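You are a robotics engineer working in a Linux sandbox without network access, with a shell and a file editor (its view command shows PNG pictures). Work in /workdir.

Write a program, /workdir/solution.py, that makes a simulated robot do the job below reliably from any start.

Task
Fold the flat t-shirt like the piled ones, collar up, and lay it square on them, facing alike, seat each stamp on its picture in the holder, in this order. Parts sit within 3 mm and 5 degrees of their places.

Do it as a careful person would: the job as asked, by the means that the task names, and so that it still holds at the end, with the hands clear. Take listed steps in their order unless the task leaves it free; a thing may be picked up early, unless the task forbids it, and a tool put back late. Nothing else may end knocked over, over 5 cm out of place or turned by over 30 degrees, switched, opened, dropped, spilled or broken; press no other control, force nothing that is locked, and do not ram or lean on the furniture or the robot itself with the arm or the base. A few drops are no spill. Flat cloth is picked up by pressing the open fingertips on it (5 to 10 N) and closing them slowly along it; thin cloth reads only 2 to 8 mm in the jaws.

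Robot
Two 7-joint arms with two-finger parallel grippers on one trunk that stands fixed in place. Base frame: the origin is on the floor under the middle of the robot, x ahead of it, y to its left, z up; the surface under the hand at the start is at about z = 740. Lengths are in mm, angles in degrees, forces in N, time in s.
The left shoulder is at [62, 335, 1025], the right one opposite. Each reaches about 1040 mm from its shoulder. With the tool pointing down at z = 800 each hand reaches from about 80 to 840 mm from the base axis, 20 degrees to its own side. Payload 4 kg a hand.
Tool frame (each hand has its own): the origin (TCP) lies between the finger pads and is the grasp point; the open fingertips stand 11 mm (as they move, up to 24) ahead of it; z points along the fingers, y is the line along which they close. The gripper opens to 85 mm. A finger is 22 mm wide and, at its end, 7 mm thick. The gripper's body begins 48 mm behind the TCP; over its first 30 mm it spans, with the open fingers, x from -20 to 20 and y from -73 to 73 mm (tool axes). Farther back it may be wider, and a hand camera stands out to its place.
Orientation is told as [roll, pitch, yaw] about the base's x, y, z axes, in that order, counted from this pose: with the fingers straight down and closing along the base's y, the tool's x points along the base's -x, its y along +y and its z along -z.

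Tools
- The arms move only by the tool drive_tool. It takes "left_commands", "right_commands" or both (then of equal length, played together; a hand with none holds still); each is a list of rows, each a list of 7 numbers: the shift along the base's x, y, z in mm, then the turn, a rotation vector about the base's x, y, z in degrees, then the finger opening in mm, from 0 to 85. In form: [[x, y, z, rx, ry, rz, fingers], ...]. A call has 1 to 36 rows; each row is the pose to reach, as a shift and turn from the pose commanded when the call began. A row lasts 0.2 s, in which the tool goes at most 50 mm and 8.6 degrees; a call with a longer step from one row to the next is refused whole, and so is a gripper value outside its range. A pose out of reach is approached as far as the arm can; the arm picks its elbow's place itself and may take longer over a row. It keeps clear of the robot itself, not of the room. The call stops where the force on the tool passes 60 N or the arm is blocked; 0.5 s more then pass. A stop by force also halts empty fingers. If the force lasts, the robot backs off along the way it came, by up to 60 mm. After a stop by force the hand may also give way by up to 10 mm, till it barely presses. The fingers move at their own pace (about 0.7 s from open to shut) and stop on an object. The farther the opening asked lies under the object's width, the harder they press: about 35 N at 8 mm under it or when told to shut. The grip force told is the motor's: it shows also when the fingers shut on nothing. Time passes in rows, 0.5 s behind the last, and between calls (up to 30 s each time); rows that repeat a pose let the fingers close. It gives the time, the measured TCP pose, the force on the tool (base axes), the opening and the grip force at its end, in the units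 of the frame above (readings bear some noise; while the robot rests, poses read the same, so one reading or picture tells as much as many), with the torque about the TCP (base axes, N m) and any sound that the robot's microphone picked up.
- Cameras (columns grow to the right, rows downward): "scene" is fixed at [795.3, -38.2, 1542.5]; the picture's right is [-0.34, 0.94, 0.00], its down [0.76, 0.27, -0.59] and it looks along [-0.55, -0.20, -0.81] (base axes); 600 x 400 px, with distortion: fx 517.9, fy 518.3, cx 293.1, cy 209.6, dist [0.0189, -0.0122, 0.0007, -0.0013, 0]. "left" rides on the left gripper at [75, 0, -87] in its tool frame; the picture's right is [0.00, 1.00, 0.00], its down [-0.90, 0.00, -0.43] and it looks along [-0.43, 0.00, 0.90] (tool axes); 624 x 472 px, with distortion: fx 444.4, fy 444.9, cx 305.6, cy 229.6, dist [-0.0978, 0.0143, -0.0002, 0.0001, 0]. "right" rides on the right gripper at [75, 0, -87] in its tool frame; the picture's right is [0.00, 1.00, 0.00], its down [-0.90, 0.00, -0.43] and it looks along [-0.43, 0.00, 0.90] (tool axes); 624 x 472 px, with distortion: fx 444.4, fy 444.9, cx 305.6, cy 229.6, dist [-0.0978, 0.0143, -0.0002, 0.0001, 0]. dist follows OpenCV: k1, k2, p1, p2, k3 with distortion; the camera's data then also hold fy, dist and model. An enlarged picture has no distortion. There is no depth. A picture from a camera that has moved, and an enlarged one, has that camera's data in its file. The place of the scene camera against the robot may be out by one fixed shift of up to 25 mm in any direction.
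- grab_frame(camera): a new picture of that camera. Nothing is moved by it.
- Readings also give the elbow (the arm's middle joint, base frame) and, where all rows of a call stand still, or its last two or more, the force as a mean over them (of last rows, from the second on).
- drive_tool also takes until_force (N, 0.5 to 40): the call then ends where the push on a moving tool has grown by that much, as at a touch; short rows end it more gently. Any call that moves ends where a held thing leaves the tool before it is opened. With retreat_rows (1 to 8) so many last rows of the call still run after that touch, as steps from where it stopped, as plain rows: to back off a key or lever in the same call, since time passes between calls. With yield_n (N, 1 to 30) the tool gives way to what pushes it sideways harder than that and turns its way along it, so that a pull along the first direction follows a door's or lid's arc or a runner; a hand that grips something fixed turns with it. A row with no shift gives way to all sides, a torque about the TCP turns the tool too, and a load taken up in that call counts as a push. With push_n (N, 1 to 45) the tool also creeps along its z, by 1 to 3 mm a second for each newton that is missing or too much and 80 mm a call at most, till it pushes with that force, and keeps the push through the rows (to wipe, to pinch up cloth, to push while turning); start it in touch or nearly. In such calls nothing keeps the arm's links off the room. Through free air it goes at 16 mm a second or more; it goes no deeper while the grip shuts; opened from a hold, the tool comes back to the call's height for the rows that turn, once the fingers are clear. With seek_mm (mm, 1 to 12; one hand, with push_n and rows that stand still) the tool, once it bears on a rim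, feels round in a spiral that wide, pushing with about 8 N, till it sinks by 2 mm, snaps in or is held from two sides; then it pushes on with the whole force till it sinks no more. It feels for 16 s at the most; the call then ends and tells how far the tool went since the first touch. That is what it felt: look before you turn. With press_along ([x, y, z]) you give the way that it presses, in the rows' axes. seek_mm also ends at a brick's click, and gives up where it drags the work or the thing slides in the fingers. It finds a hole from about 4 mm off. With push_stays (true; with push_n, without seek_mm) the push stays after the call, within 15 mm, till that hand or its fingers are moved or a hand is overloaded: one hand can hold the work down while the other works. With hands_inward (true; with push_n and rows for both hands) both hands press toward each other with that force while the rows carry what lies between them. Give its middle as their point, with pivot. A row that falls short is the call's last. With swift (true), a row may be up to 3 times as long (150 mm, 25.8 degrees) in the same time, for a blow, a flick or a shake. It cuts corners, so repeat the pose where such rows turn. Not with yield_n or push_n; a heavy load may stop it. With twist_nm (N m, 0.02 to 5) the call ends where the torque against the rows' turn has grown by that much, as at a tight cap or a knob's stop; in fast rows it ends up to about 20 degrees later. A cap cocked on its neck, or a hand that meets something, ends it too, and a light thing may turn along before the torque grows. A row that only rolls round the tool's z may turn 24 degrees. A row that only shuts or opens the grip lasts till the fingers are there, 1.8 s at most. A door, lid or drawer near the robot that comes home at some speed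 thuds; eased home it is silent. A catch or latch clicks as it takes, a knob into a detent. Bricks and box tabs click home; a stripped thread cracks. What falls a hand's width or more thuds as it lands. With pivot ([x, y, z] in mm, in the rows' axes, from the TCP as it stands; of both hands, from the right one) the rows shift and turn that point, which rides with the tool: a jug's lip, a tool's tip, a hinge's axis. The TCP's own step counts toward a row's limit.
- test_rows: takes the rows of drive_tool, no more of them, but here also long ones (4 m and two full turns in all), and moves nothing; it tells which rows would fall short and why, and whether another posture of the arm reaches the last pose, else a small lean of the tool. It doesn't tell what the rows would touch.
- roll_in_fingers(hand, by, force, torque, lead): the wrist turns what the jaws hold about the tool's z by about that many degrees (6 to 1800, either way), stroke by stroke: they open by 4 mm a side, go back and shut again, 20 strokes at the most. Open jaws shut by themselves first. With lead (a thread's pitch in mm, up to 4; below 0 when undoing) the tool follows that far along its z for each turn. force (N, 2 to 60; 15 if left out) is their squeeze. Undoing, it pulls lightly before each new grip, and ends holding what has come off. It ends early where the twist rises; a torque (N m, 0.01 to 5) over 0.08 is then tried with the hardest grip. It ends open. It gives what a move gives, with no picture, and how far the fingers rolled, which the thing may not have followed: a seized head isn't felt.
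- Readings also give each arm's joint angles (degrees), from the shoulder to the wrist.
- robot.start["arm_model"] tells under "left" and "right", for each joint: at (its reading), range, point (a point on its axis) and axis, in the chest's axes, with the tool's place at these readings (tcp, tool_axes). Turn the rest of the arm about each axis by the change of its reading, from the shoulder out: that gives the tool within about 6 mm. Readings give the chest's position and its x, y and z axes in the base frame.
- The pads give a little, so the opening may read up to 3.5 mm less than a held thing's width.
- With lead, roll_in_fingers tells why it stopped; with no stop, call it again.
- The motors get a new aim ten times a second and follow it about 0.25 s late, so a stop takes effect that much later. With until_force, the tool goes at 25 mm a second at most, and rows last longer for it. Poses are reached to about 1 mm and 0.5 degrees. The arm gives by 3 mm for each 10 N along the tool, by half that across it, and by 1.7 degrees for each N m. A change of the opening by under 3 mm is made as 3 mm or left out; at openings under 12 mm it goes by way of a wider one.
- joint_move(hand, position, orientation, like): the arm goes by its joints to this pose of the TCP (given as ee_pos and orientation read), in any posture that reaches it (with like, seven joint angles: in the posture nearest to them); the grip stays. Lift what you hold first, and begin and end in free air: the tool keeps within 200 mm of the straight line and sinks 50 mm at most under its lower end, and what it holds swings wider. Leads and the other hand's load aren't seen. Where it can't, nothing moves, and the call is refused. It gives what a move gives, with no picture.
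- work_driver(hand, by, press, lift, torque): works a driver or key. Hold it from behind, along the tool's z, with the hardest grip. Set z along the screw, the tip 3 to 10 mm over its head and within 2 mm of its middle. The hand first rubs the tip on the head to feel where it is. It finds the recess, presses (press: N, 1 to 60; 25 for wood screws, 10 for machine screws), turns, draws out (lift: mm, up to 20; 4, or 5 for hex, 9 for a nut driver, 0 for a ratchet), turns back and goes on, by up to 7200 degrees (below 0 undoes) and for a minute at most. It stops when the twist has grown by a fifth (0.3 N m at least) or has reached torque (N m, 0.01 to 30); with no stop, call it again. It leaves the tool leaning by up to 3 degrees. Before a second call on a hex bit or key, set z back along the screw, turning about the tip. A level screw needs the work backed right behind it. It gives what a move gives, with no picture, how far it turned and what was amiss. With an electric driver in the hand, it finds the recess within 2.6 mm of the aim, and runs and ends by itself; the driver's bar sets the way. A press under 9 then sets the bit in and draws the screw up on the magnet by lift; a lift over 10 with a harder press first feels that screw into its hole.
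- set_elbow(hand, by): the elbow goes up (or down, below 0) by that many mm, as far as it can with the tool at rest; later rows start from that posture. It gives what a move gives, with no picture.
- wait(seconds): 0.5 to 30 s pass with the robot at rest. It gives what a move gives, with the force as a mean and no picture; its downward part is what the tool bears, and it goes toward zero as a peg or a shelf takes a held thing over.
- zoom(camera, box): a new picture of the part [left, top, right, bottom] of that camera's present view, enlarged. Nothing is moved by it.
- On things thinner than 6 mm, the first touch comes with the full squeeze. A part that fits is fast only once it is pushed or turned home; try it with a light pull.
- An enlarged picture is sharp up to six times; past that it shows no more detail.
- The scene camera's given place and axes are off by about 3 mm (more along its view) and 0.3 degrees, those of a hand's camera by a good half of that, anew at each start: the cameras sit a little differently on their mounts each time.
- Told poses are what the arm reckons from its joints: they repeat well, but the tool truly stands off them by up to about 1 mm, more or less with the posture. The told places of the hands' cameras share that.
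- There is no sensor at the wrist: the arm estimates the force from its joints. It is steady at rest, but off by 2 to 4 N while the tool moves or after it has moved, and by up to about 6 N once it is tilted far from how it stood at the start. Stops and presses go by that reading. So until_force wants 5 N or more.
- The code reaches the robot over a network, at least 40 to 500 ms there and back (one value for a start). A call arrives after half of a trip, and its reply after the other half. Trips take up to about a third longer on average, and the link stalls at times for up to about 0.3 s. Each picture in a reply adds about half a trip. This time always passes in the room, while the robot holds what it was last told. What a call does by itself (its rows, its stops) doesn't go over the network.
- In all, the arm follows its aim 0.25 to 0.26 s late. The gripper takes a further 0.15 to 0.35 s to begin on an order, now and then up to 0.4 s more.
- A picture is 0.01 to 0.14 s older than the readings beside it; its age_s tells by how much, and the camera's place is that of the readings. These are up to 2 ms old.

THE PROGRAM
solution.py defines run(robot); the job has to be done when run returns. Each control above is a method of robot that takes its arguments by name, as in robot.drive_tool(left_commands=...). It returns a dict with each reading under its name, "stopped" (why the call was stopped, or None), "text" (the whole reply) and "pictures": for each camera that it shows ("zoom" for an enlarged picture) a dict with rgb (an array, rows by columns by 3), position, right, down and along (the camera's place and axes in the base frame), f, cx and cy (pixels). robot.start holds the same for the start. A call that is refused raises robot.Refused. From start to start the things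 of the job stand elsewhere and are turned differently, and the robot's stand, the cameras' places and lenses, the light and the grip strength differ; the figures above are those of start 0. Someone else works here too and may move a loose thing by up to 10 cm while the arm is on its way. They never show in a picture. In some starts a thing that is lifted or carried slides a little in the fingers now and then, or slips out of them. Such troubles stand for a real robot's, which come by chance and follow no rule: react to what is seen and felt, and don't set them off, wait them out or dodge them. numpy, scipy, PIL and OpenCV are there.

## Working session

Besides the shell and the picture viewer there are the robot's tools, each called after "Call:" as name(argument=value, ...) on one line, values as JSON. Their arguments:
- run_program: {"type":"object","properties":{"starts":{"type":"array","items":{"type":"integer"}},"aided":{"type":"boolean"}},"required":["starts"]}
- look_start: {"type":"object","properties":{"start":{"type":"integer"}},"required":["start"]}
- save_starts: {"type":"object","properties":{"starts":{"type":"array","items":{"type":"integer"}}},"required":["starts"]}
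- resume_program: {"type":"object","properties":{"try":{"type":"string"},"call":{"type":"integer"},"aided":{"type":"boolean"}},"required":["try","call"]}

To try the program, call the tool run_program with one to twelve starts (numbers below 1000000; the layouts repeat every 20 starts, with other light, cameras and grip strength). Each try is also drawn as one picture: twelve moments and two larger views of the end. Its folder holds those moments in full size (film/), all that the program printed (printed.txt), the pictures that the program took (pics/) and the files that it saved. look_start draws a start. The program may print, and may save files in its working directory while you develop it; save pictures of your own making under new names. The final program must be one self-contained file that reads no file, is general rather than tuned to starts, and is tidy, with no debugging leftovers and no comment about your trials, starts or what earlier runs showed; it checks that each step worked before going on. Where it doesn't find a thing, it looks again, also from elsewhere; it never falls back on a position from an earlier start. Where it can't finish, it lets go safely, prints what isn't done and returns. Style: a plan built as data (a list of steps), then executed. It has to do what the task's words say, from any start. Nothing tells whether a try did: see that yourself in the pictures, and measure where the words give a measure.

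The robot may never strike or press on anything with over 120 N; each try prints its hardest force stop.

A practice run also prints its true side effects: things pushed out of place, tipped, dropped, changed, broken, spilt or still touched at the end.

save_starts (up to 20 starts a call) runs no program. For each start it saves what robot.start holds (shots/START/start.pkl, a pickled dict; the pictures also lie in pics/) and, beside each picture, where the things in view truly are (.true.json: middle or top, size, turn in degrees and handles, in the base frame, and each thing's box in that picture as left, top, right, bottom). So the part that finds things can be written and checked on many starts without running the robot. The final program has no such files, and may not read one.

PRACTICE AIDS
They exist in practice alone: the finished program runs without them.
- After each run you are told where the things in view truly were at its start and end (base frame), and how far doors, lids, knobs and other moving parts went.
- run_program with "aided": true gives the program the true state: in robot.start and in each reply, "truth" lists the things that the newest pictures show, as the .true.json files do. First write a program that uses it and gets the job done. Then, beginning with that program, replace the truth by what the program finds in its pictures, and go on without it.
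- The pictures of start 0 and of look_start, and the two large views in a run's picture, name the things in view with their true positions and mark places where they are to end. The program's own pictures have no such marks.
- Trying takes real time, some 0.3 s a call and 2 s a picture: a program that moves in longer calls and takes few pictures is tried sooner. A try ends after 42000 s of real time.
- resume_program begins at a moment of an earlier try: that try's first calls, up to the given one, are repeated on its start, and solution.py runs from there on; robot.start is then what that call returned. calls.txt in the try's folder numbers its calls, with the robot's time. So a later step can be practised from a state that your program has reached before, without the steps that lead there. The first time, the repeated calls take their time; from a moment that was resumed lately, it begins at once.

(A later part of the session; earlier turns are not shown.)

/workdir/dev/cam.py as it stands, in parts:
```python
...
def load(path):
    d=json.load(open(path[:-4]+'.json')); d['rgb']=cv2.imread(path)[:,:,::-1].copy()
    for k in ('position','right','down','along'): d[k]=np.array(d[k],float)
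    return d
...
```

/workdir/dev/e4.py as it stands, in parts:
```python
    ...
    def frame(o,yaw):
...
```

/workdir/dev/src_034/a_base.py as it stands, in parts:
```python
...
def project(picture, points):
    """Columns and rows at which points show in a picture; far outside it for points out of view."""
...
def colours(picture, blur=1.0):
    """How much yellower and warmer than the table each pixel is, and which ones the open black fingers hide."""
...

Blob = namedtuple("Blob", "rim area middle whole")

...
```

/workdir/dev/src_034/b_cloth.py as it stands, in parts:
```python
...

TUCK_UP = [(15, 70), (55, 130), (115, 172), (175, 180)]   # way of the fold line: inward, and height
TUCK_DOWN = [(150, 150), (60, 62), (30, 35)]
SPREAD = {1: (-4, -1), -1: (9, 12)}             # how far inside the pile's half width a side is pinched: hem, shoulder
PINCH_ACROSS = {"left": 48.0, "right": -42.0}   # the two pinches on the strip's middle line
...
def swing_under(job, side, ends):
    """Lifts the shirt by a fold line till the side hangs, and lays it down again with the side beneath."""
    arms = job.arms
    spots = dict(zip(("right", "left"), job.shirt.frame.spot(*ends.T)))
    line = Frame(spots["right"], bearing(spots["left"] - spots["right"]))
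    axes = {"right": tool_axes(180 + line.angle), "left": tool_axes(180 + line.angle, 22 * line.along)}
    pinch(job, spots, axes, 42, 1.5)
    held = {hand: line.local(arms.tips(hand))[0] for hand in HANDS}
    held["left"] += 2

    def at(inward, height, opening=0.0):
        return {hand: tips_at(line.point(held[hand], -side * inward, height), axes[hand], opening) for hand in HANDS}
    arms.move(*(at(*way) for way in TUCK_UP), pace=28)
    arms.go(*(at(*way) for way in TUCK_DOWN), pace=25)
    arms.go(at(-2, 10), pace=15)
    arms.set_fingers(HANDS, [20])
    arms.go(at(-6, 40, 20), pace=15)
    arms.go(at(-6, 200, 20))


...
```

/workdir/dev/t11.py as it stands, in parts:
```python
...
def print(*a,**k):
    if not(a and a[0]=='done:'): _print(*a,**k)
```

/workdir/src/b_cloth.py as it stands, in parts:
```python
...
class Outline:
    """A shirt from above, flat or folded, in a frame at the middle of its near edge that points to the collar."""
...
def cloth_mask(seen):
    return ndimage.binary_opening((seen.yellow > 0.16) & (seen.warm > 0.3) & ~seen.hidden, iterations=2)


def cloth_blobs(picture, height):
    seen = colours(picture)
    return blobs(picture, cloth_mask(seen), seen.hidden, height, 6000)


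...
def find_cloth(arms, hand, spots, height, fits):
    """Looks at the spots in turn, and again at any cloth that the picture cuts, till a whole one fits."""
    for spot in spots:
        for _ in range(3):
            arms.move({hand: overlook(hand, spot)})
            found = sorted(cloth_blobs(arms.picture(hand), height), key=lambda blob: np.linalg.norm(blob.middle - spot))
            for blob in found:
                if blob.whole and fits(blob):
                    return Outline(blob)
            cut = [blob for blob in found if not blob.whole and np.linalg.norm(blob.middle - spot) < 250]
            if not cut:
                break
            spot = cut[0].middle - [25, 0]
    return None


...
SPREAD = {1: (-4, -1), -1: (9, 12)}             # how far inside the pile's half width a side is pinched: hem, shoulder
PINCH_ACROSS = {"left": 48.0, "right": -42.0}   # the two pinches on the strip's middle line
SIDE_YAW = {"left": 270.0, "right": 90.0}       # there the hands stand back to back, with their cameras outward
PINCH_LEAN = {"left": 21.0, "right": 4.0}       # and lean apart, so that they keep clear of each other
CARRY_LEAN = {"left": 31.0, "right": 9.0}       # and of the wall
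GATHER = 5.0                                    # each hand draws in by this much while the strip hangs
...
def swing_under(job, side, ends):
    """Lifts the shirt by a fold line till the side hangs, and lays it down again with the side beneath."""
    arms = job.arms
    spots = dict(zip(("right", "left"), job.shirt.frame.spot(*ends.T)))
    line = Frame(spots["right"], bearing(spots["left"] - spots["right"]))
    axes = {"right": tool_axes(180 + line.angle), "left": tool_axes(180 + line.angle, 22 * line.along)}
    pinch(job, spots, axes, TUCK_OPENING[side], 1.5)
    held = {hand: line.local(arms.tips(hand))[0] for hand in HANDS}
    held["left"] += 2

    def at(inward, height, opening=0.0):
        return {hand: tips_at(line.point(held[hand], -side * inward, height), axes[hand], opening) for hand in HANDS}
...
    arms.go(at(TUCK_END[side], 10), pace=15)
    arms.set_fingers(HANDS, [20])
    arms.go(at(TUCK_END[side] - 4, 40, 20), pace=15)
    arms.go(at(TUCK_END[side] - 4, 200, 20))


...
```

View /workdir/dev/h.jpg

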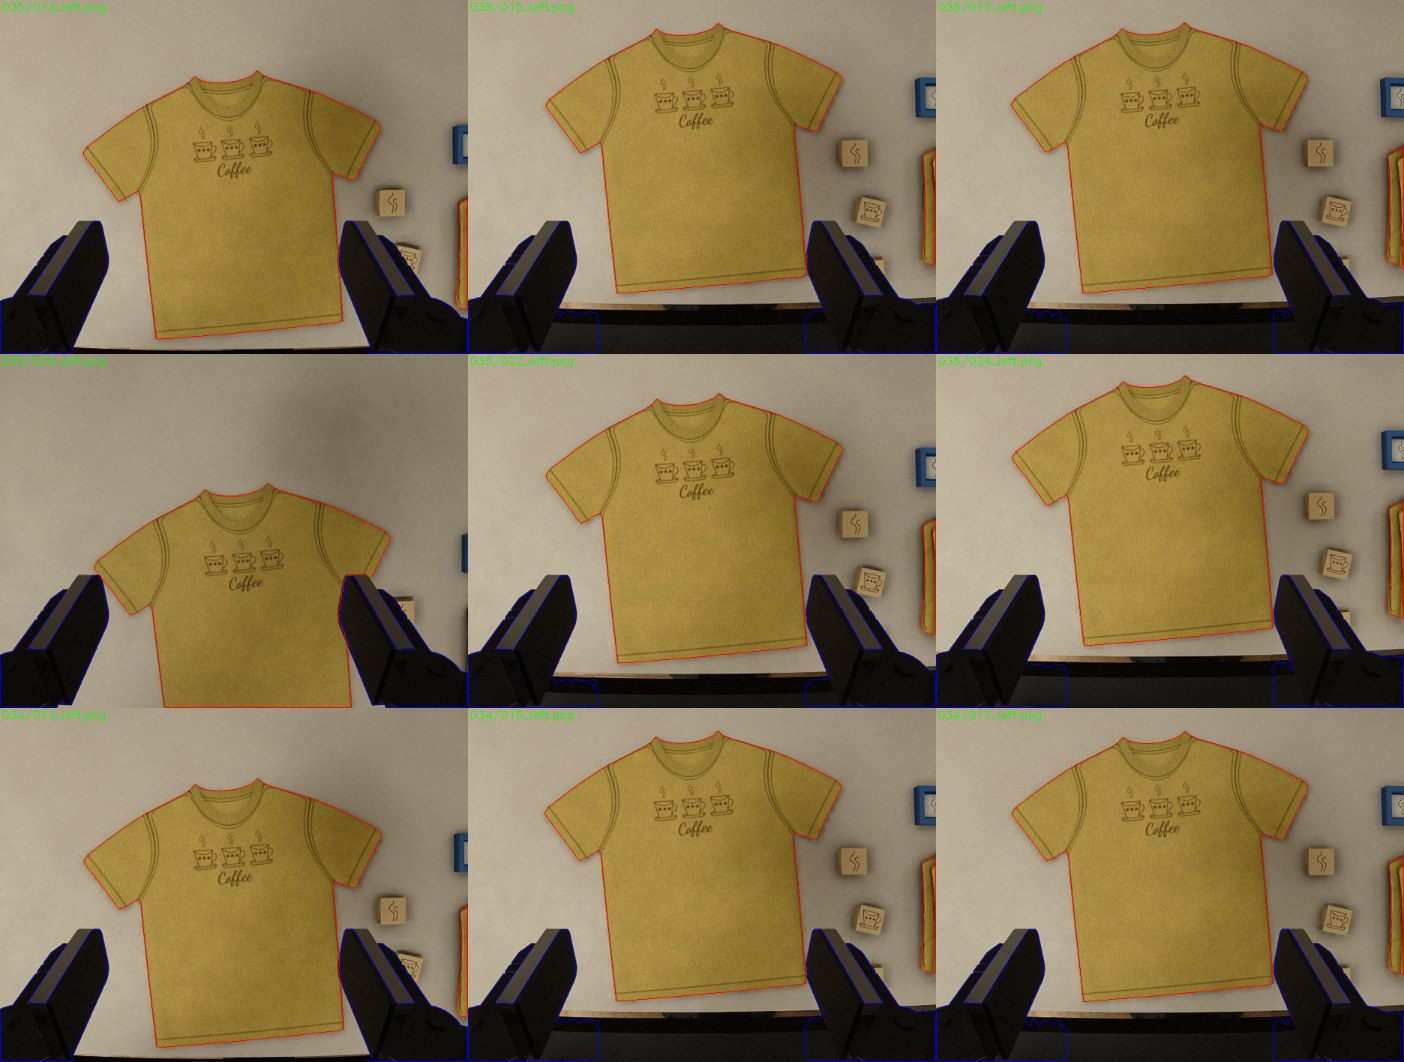

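View /workdir/dev/m.jpg

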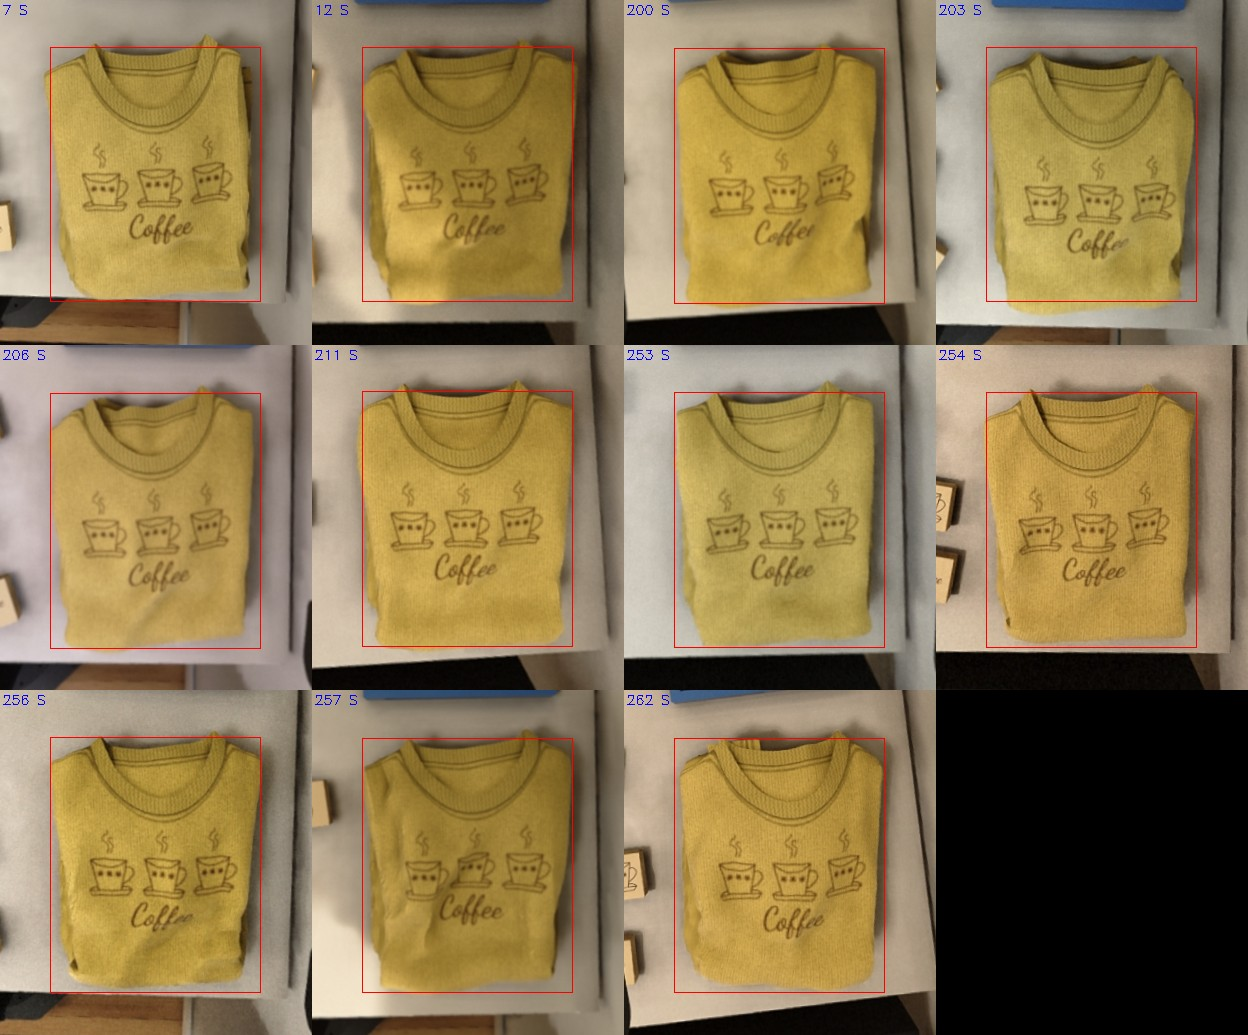

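```bash
cd /workdir; grep -h TRUTH runs/035_*/dbg.txt | cut -c7-; echo; grep -h TRUTH runs/032_*/dbg.txt | cut -c7-; grep -n "\.whole\|Blob(" src/*.py; python3 - <<'E'
import sys,glob; sys.path.insert(0,'dev')
from cam import load
exec(open('src/a_base.py').read()+open('src/b_cloth.py').read())
for d in sorted(glob.glob('runs/034_*')+glob.glob('runs/029_*')+['runs/035_start255']):
  out=[];ref=None
  for f in sorted(glob.glob(d+'/pics/*_left.png')):
    p=load(f)
    if abs(p['position'][2]-1310)>15: continue
    seen=colours(p); m=cloth_mask(seen)
    c=max(cv2.findContours(m.astype(np.uint8),cv2.RETR_EXTERNAL,cv2.CHAIN_APPROX_NONE)[0],key=len)
    b=cloth_blobs(p,5.)[0]
    if b.area<140000: break
    un=ndimage.binary_dilation(np.pad(seen.hidden[1:-1,1:-1],1,constant_values=True),iterations=4)
    n=un[c[:,0,1],c[:,0,0]].sum(); dist=ndimage.distance_transform_edt(~un)[c[:,0,1],c[:,0,0]].min()
    o=Outline(b); out.append((n,dist,o))
  r=out[-1][2]
  print(d[5:],'ang %.1f'%r.frame.angle,' | '.join('cut %d gap %.0f d %.1f %.1f'%(n,g,np.linalg.norm(o.frame.origin-r.frame.origin),o.frame.angle-r.frame.angle) for n,g,o in out))
E
```

```text
top 822.0 corners (208, 22, 48) (208, -20, 52) (169, 43, 61) (153, -44, 51) (217, 2, 47)
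top 820.0 corners (204, 14, 59) (194, 10, 58) (167, 62, 62) (132, -14, 70) (218, 8, 58)
top 820.0 corners (208, 22, 51) (209, -26, 47) (142, 55, 61) (148, -51, 51) (212, -8, 50)
top 820.0 corners (193, 16, 48) (207, -20, 49) (163, 56, 66) (139, -22, 50) (213, 4, 45)
top 821.0 corners (207, 40, 43) (198, -32, 46) (170, 56, 61) (149, -53, 56) (224, 3, 43)
top 821.0 corners (209, 47, 43) (211, -17, 48) (147, 57, 64) (153, -58, 54) (218, 5, 43)
top 820.0 corners (215, 22, 52) (208, -1, 54) (158, 51, 62) (161, -34, 52) (218, -1, 53)
top 823.0 corners (206, 37, 46) (204, -12, 55) (166, 55, 68) (150, -31, 50) (215, -5, 48)
top 823.0 corners (203, 23, 49) (210, -12, 54) (166, 55, 59) (157, -46, 56) (217, -1, 49)
top 820.0 corners (224, 31, 50) (190, -4, 55) (164, 43, 60) (142, -10, 58) (214, -4, 57)
top 821.0 corners (203, 14, 51) (207, -29, 49) (143, 64, 58) (154, -24, 50) (217, 3, 46)

top 819.0 corners (209, 16, 49) (199, -19, 53) (159, 41, 55) (141, -6, 50) (219, -17, 42)
top 823.0 corners (216, 53, 54) (214, -6, 51) (137, 72, 60) (131, -43, 51) (218, 3, 53)
top 820.0 corners (208, 46, 49) (199, -6, 51) (137, 63, 56) (148, -35, 53) (215, -8, 49)
top 830.0 corners (189, 87, 47) (203, -10, 52) (165, 58, 67) (149, -18, 57) (217, -13, 44)
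top 822.0 corners (215, 54, 54) (220, -22, 50) (151, 59, 57) (157, -30, 53) (223, -16, 51)
top 823.0 corners (219, 44, 49) (206, -38, 53) (182, 32, 49) (143, -42, 53) (223, 9, 44)
top 817.0 corners (216, 55, 54) (211, -28, 51) (151, 46, 60) (128, -44, 51) (213, -28, 53)
top 823.0 corners (204, 38, 48) (196, -42, 46) (128, 65, 58) (126, -21, 50) (214, 6, 43)
top 821.0 corners (204, 52, 49) (213, -42, 47) (147, 60, 62) (148, 0, 47) (220, 0, 43)
top 824.0 corners (215, 27, 47) (182, -49, 51) (156, 43, 60) (146, -24, 54) (223, 2, 49)
top 821.0 corners (214, 22, 51) (216, -15, 53) (136, 70, 57) (138, 5, 50) (219, -6, 54)
top 829.0 corners (192, 75, 43) (215, -32, 50) (160, 35, 60) (161, 1, 47) (220, -24, 49)
src/a_base.py:278:            found.append(Blob(rim, moments["m00"], middle, not unseen[contour[:, 0, 1], contour[:, 0, 0]].any()))
src/b_cloth.py:81:                if blob.whole and fits(blob):
src/b_cloth.py:83:            cut = [blob for blob in found if not blob.whole and np.linalg.norm(blob.middle - spot) < 250]
src/c_stamps.py:161:        if blob.whole and 30 < max(sides) < 60:
src/c_stamps.py:192:            if fits and found[0].whole and np.linalg.norm(spot - eye) < np.linalg.norm(offset) + 50:
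029_start200 ang 2.4 cut 67 gap 0 d 0.1 0.1 | cut 0 gap 15 d 0.0 0.0
029_start201 ang -0.2 cut 0 gap 1 d 0.0 0.0
029_start202 ang 0.1 cut 34 gap 0 d 0.2 0.1 | cut 0 gap 20 d 0.0 0.0
029_start203 ang 1.7 cut 152 gap 0 d 0.4 -0.1 | cut 0 gap 12 d 0.0 0.0
029_start204 ang 0.1 cut 84 gap 0 d 3.5 1.1 | cut 0 gap 18 d 0.0 0.0
029_start205 ang -0.1 cut 65 gap 0 d 1.0 -0.1 | cut 0 gap 15 d 0.0 0.0
029_start206 ang -3.1 cut 53 gap 0 d 1.6 0.4 | cut 0 gap 5 d 0.0 0.0
029_start207 ang 3.2 cut 0 gap 6 d 0.0 0.0
029_start208 ang 0.1 cut 0 gap 1 d 0.0 0.0
029_start209 ang -0.2 cut 29 gap 0 d 2.0 0.4 | cut 0 gap 21 d 0.0 0.0
029_start210 ang 0.3 cut 34 gap 0 d 0.3 -0.0 | cut 0 gap 18 d 0.0 0.0
029_start211 ang -0.1 cut 141 gap 0 d 30.1 -7.1 | cut 0 gap 18 d 0.0 0.0
034_start252 ang -4.0 cut 104 gap 0 d 15.3 4.5 | cut 14 gap 0 d 0.8 0.1 | cut 0 gap 4 d 0.0 0.0
034_start253 ang 4.0 cut 52 gap 0 d 1.7 -0.5 | cut 0 gap 9 d 0.0 0.0
034_start254 ang 0.2 cut 0 gap 1 d 0.0 0.0
034_start255 ang 5.6 cut 55 gap 0 d 0.6 -0.0 | cut 31 gap 0 d 0.4 0.0 | cut 21 gap 0 d 0.0 0.0
034_start256 ang -0.8 cut 100 gap 0 d 11.3 3.5 | cut 0 gap 15 d 0.0 0.0
034_start257 ang 0.3 cut 0 gap 7 d 0.0 0.0
034_start258 ang 1.8 cut 0 gap 5 d 0.0 0.0
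034_start259 ang -1.4 cut 0 gap 4 d 0.0 0.0
034_start261 ang -0.7 cut 0 gap 7 d 0.0 0.0
034_start262 ang 0.2 cut 0 gap 1 d 0.0 0.0
034_start263 ang 1.5 cut 154 gap 0 d 0.2 0.1 | cut 0 gap 21 d 0.0 0.0
034_start265 ang 0.0 cut 0 gap 10 d 0.0 0.0
035_start255 ang 5.5 cut 47 gap 0 d 0.9 0.0 | cut 34 gap 0 d 0.6 0.1 | cut 7 gap 0 d 0.0 0.0
```

View /workdir/dev/s.jpg

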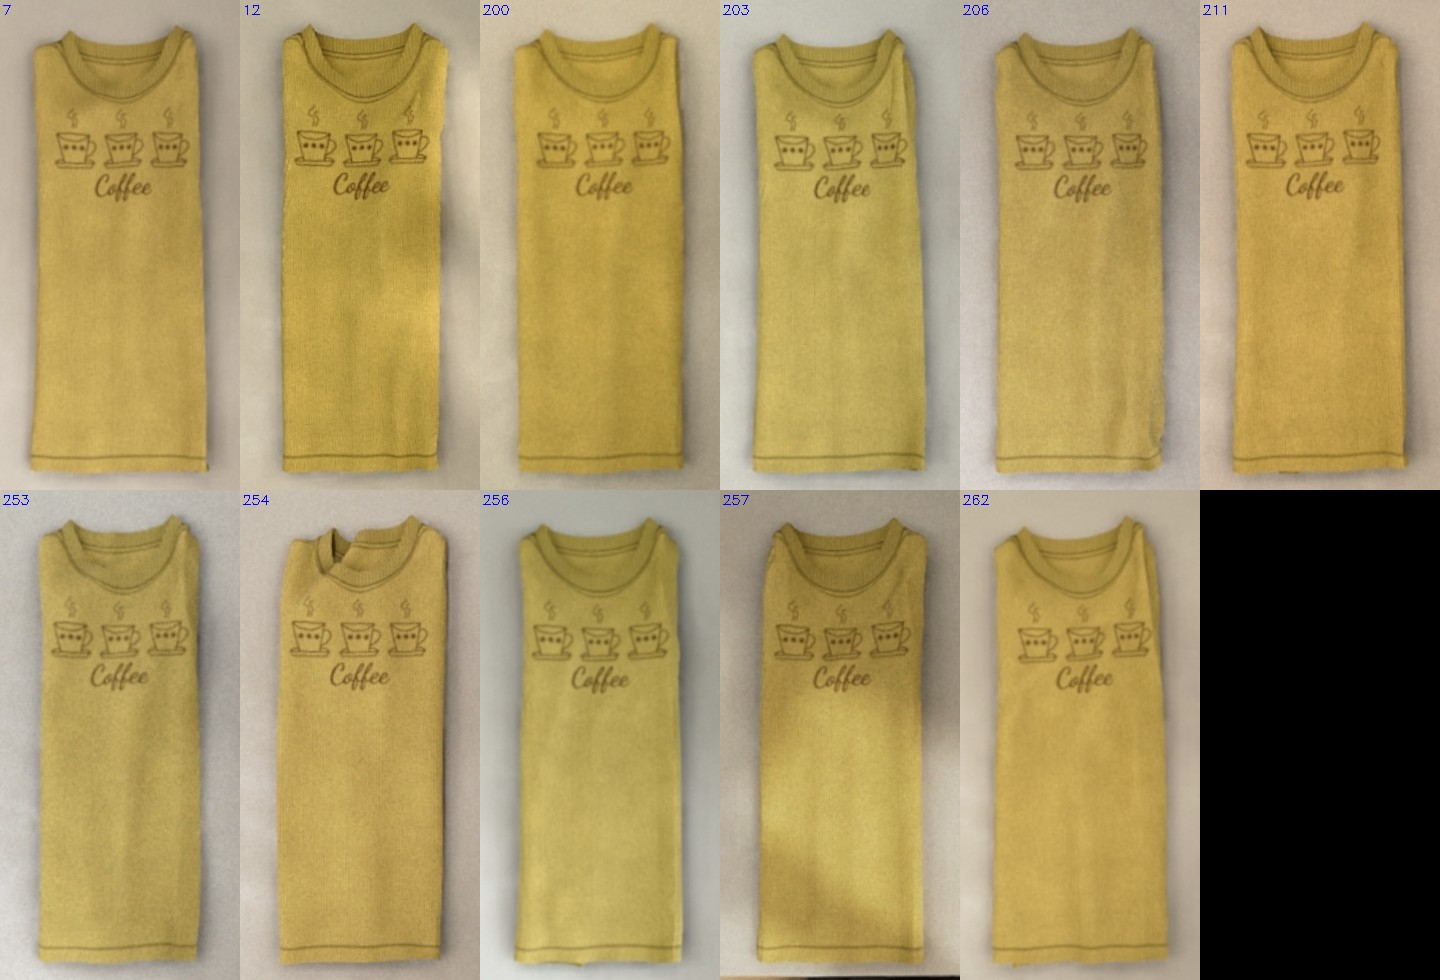

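```bash
cd /workdir && python3 dev/hf.py 035 | cut -c1-150; cp dev/src_034/b_cloth.py src/b_cloth.py && python3 - <<'E'
def sub(path,pairs):
    s=open(path).read()
    for a,b in pairs:
        assert s.count(a)==1,(a,s.count(a)); s=s.replace(a,b)
    open(path,'w').write(s)
sub('src/a_base.py',[
('Blob = namedtuple("Blob", "rim area middle whole")','Blob = namedtuple("Blob", "rim area middle cut")   # cut: pixels of its rim at a finger or the picture\'s border'),
('middle, not unseen[contour[:, 0, 1], contour[:, 0, 0]].any()))','middle, unseen[contour[:, 0, 1], contour[:, 0, 0]].sum()))')])
sub('src/c_stamps.py',[('if blob.whole and 30','if not blob.cut and 30'),('fits and found[0].whole and','fits and not found[0].cut and')])
sub('src/b_cloth.py',[
('''    """Looks at the spots in turn, and again at any cloth that the picture cuts, till a whole one fits."""
    for spot in spots:
        for _ in range(3):
''','''    """Looks at the spots in turn till a cloth fits; one that is cut gets another look, its near end between the fingers."""
    for spot in spots:
        for leeway in (0, 25, 50):
'''),
('if blob.whole and fits(blob):','if blob.cut <= leeway and fits(blob):'),
('if not blob.whole and np.linalg','if blob.cut and np.linalg'),
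('''            spot = cut[0].middle - [25, 0]
''','''            ahead, aside = cut[0].rim.T
            near_end = aside[ahead <= np.percentile(ahead, 30)]
            spot = np.array([cut[0].middle[0] - 25, (near_end.min() + near_end.max()) / 2])
'''),
('''TUCK_UP = [(15, 70), (55, 130), (115, 172), (175, 180)]   # way of the fold line: inward, and height
TUCK_DOWN = [(150, 150), (60, 62), (30, 35)]
SPREAD = {1: (-4, -1), -1: (9, 12)}             #''','''# The way of each side's fold line, as steps inward and heights. The second side stays low to spare the first fold.
TUCK_UP = {1: [(15, 70), (55, 130), (115, 172), (175, 180)], -1: [(25, 65), (70, 115), (120, 145), (155, 165)]}
TUCK_DOWN = {1: [(150, 150), (60, 62), (30, 35)], -1: [(138, 138), (60, 62), (30, 35)]}
SPREAD = {1: (-6, -3), -1: (5, 8)}              #'''),
('{"left": 48.0, "right": -42.0}','{"left": 56.0, "right": -32.0}'),
('''CARRY_LEAN = {"left": 31.0, "right": 9.0}       # and of the wall''','''CARRY_LEAN = {"left": 35.0, "right": 2.0}       # rolled inward, they hold the hanging sides shut'''),
('for way in TUCK_UP)','for way in TUCK_UP[side])'),('for way in TUCK_DOWN)','for way in TUCK_DOWN[side])'),
])
E
sed -i 's/b\.whole/not b.cut/g' dev/ev2.py dev/ev3.py dev/st4.py
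sed -i 's/    """Looks at the spots in turn till a cloth fits; one that is cut gets another look, its near end between the fingers."""/    """Looks at the spots in turn till a cloth fits; a cut one gets another look, its near end between the fingers."""/' src/b_cloth.py
./build.sh && awk 'length>120{print FILENAME": "FNR}' solution.py; grep -n "whole" solution.py; diff dev/clean_034.txt solution.py; python3 - <<'E'
import sys,glob; sys.path.insert(0,'dev')
from cam import load
exec(open('src/a_base.py').read()+open('src/b_cloth.py').read())
# predicted gap to the fingers with the new re-look spot
for d in sorted(glob.glob('runs/034_*')+glob.glob('runs/029_*')):
    p=[q for q in map(load,sorted(glob.glob(d+'/pics/*_left.png'))[:3]) if abs(q['position'][2]-1310)<15][0]
    b=cloth_blobs(p,5.)[0]; ahead,aside=b.rim.T; ne=aside[ahead<=np.percentile(ahead,30)]
    spot=np.array([b.middle[0]-25,(ne.min()+ne.max())/2])
    whole=[bb for q in map(load,sorted(glob.glob(d+'/pics/*_left.png'))[1:8]) if abs(q['position'][2]-1310)<15 for bb in cloth_blobs(q,5.)[:1] if bb.area>140000]
    w=min(whole,key=lambda b:b.cut); q=dict(p); q['position']=p['position']+np.array([*(np.clip(spot,[400,0],[680,320])-[520,100]),0])
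    px=project(q,np.c_[w.rim,np.full(len(w.rim),745.)]).round().astype(int)
    un=ndimage.binary_dilation(np.pad(colours(p).hidden[1:-1,1:-1],1,constant_values=True),iterations=4)
    print(d[-3:],'%.0f'%ndimage.distance_transform_edt(~un)[px[:,1].clip(0,471),px[:,0].clip(0,623)].min(),end=' | ')
E
```

```text
rt7 S 88:+1/-2 88:+1/+0 84:+0/-1 77:+0/+1 74:+1/+1 79:+1/+0 83:+1/+0 83:+1/-0 85:+2/+1 83:+0/-1 (7.6, 8.7)
t12 S 88:+1/-1 89:+1/-1 85:-1/-0 76:+0/-1 75:+0/-1 80:+2/-1 84:-1/-0 84:+1/-1 85:+3/-0 86:+1/-0 (6.8, 7.3)
200 S 87:-1/+0 89:-1/+0 87:-1/-1 78:-1/+0 77:-2/-1 81:+1/+1 86:+0/+2 87:+1/-0 86:+1/-0 87:+1/-1 (8.2, 7.1)
203 S 87:-2/-0 88:+0/-0 84:+0/-1 78:+0/-1 74:-1/-0 80:+0/-1 85:-1/-0 85:-0/-1 84:-1/-1 85:-1/-1 (7.6, 7.6)
206 S 88:-0/+2 88:-1/+2 84:-2/+1 76:-1/-1 73:-0/+2 80:-2/+2 83:-1/+1 83:-1/+1 84:-0/+1 85:-1/+3 (7.7, 6.7)
211 S 88:+2/+0 89:+2/+2 84:+1/+1 76:+3/+2 73:+3/+3 80:+2/+2 84:+2/+2 84:+4/+0 84:+3/+0 84:+2/+1 (7.6, 7.6)
253 S 88:-1/-2 88:-0/-1 84:-2/-1 77:-0/-1 73:-2/-1 78:-1/-0 83:-1/-1 84:-2/-0 85:-1/-2 84:-1/-1 (8.0, 6.9)
254 S 88:+1/-1 90:-0/+1 86:-3/-0 77:+1/+1 76:-0/+1 82:-2/-0 85:-3/+1 85:-2/+1 86:-2/-0 88:-2/-1 (6.8, 7.2)
255 S  
256 S 88:+2/-1 88:-0/-0 82:-0/-1 77:+1/-0 74:+0/-0 78:+1/-0 82:-0/+0 82:+0/-1 83:+0/-0 82:+1/-2 (6.9, 8.0)
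257 S 87:+1/-1 88:+1/-1 85:+0/-1 76:+1/-0 74:+1/-0 79:+0/-0 84:+0/+0 85:+1/+0 85:+0/-1 84:+1/-1 (7.6, 7.2)
262 S 87:+1/+1 90:+3/+0 86:+1/+1 77:+2/-1 76:+3/+1 80:+2/+0 86:+1/+0 86:+2/-1 85:+2/+0 86:+2/-1 (6.8, 7.2)
264c264
< Blob = namedtuple("Blob", "rim area middle whole")
---
> Blob = namedtuple("Blob", "rim area middle cut")   # cut: pixels of its rim at a finger or the picture's border
278c278
<             found.append(Blob(rim, moments["m00"], middle, not unseen[contour[:, 0, 1], contour[:, 0, 0]].any()))
---
>             found.append(Blob(rim, moments["m00"], middle, unseen[contour[:, 0, 1], contour[:, 0, 0]].sum()))
364c364
<     """Looks at the spots in turn, and again at any cloth that the picture cuts, till a whole one fits."""
---
>     """Looks at the spots in turn till a cloth fits; a cut one gets another look, its near end between the fingers."""
366c366
<         for _ in range(3):
---
>         for leeway in (0, 25, 50):
370c370
<                 if blob.whole and fits(blob):
---
>                 if blob.cut <= leeway and fits(blob):
372c372
<             cut = [blob for blob in found if not blob.whole and np.linalg.norm(blob.middle - spot) < 250]
---
>             cut = [blob for blob in found if blob.cut and np.linalg.norm(blob.middle - spot) < 250]
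375c375,377
<             spot = cut[0].middle - [25, 0]
---
>             ahead, aside = cut[0].rim.T
>             near_end = aside[ahead <= np.percentile(ahead, 30)]
>             spot = np.array([cut[0].middle[0] - 25, (near_end.min() + near_end.max()) / 2])
425,428c427,431
< TUCK_UP = [(15, 70), (55, 130), (115, 172), (175, 180)]   # way of the fold line: inward, and height
< TUCK_DOWN = [(150, 150), (60, 62), (30, 35)]
< SPREAD = {1: (-4, -1), -1: (9, 12)}             # how far inside the pile's half width a side is pinched: hem, shoulder
< PINCH_ACROSS = {"left": 48.0, "right": -42.0}   # the two pinches on the strip's middle line
---
> # The way of each side's fold line, as steps inward and heights. The second side stays low to spare the first fold.
> TUCK_UP = {1: [(15, 70), (55, 130), (115, 172), (175, 180)], -1: [(25, 65), (70, 115), (120, 145), (155, 165)]}
> TUCK_DOWN = {1: [(150, 150), (60, 62), (30, 35)], -1: [(138, 138), (60, 62), (30, 35)]}
> SPREAD = {1: (-6, -3), -1: (5, 8)}              # how far inside the pile's half width a side is pinched: hem, shoulder
> PINCH_ACROSS = {"left": 56.0, "right": -32.0}   # the two pinches on the strip's middle line
431c434
< CARRY_LEAN = {"left": 31.0, "right": 9.0}       # and of the wall
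---
> CARRY_LEAN = {"left": 35.0, "right": 2.0}       # rolled inward, they hold the hanging sides shut
479,480c482,483
<     arms.move(*(at(*way) for way in TUCK_UP), pace=28)
<     arms.go(*(at(*way) for way in TUCK_DOWN), pace=25)
---
>     arms.move(*(at(*way) for way in TUCK_UP[side]), pace=28)
>     arms.go(*(at(*way) for way in TUCK_DOWN[side]), pace=25)
729c732
<         if blob.whole and 30 < max(sides) < 60:
---
>         if not blob.cut and 30 < max(sides) < 60:
760c763
<             if fits and found[0].whole and np.linalg.norm(spot - eye) < np.linalg.norm(offset) + 50:
---
>             if fits and not found[0].cut and np.linalg.norm(spot - eye) < np.linalg.norm(offset) + 50:
200 16 | 201 11 | 202 21 | 203 13 | 204 18 | 205 17 | 206 12 | 207 19 | 208 21 | 209 22 | 210 21 | 211 15 | 252 11 | 253 19 | 254 19 | 255 13 | 256 17 | 257 16 | 258 14 | 259 17 | 261 17 | 262 19 | 263 17 | 265 29 | 
```

```bash
cd /workdir && cp solution.py dev/clean_036.txt
```

```text
(no output)
```

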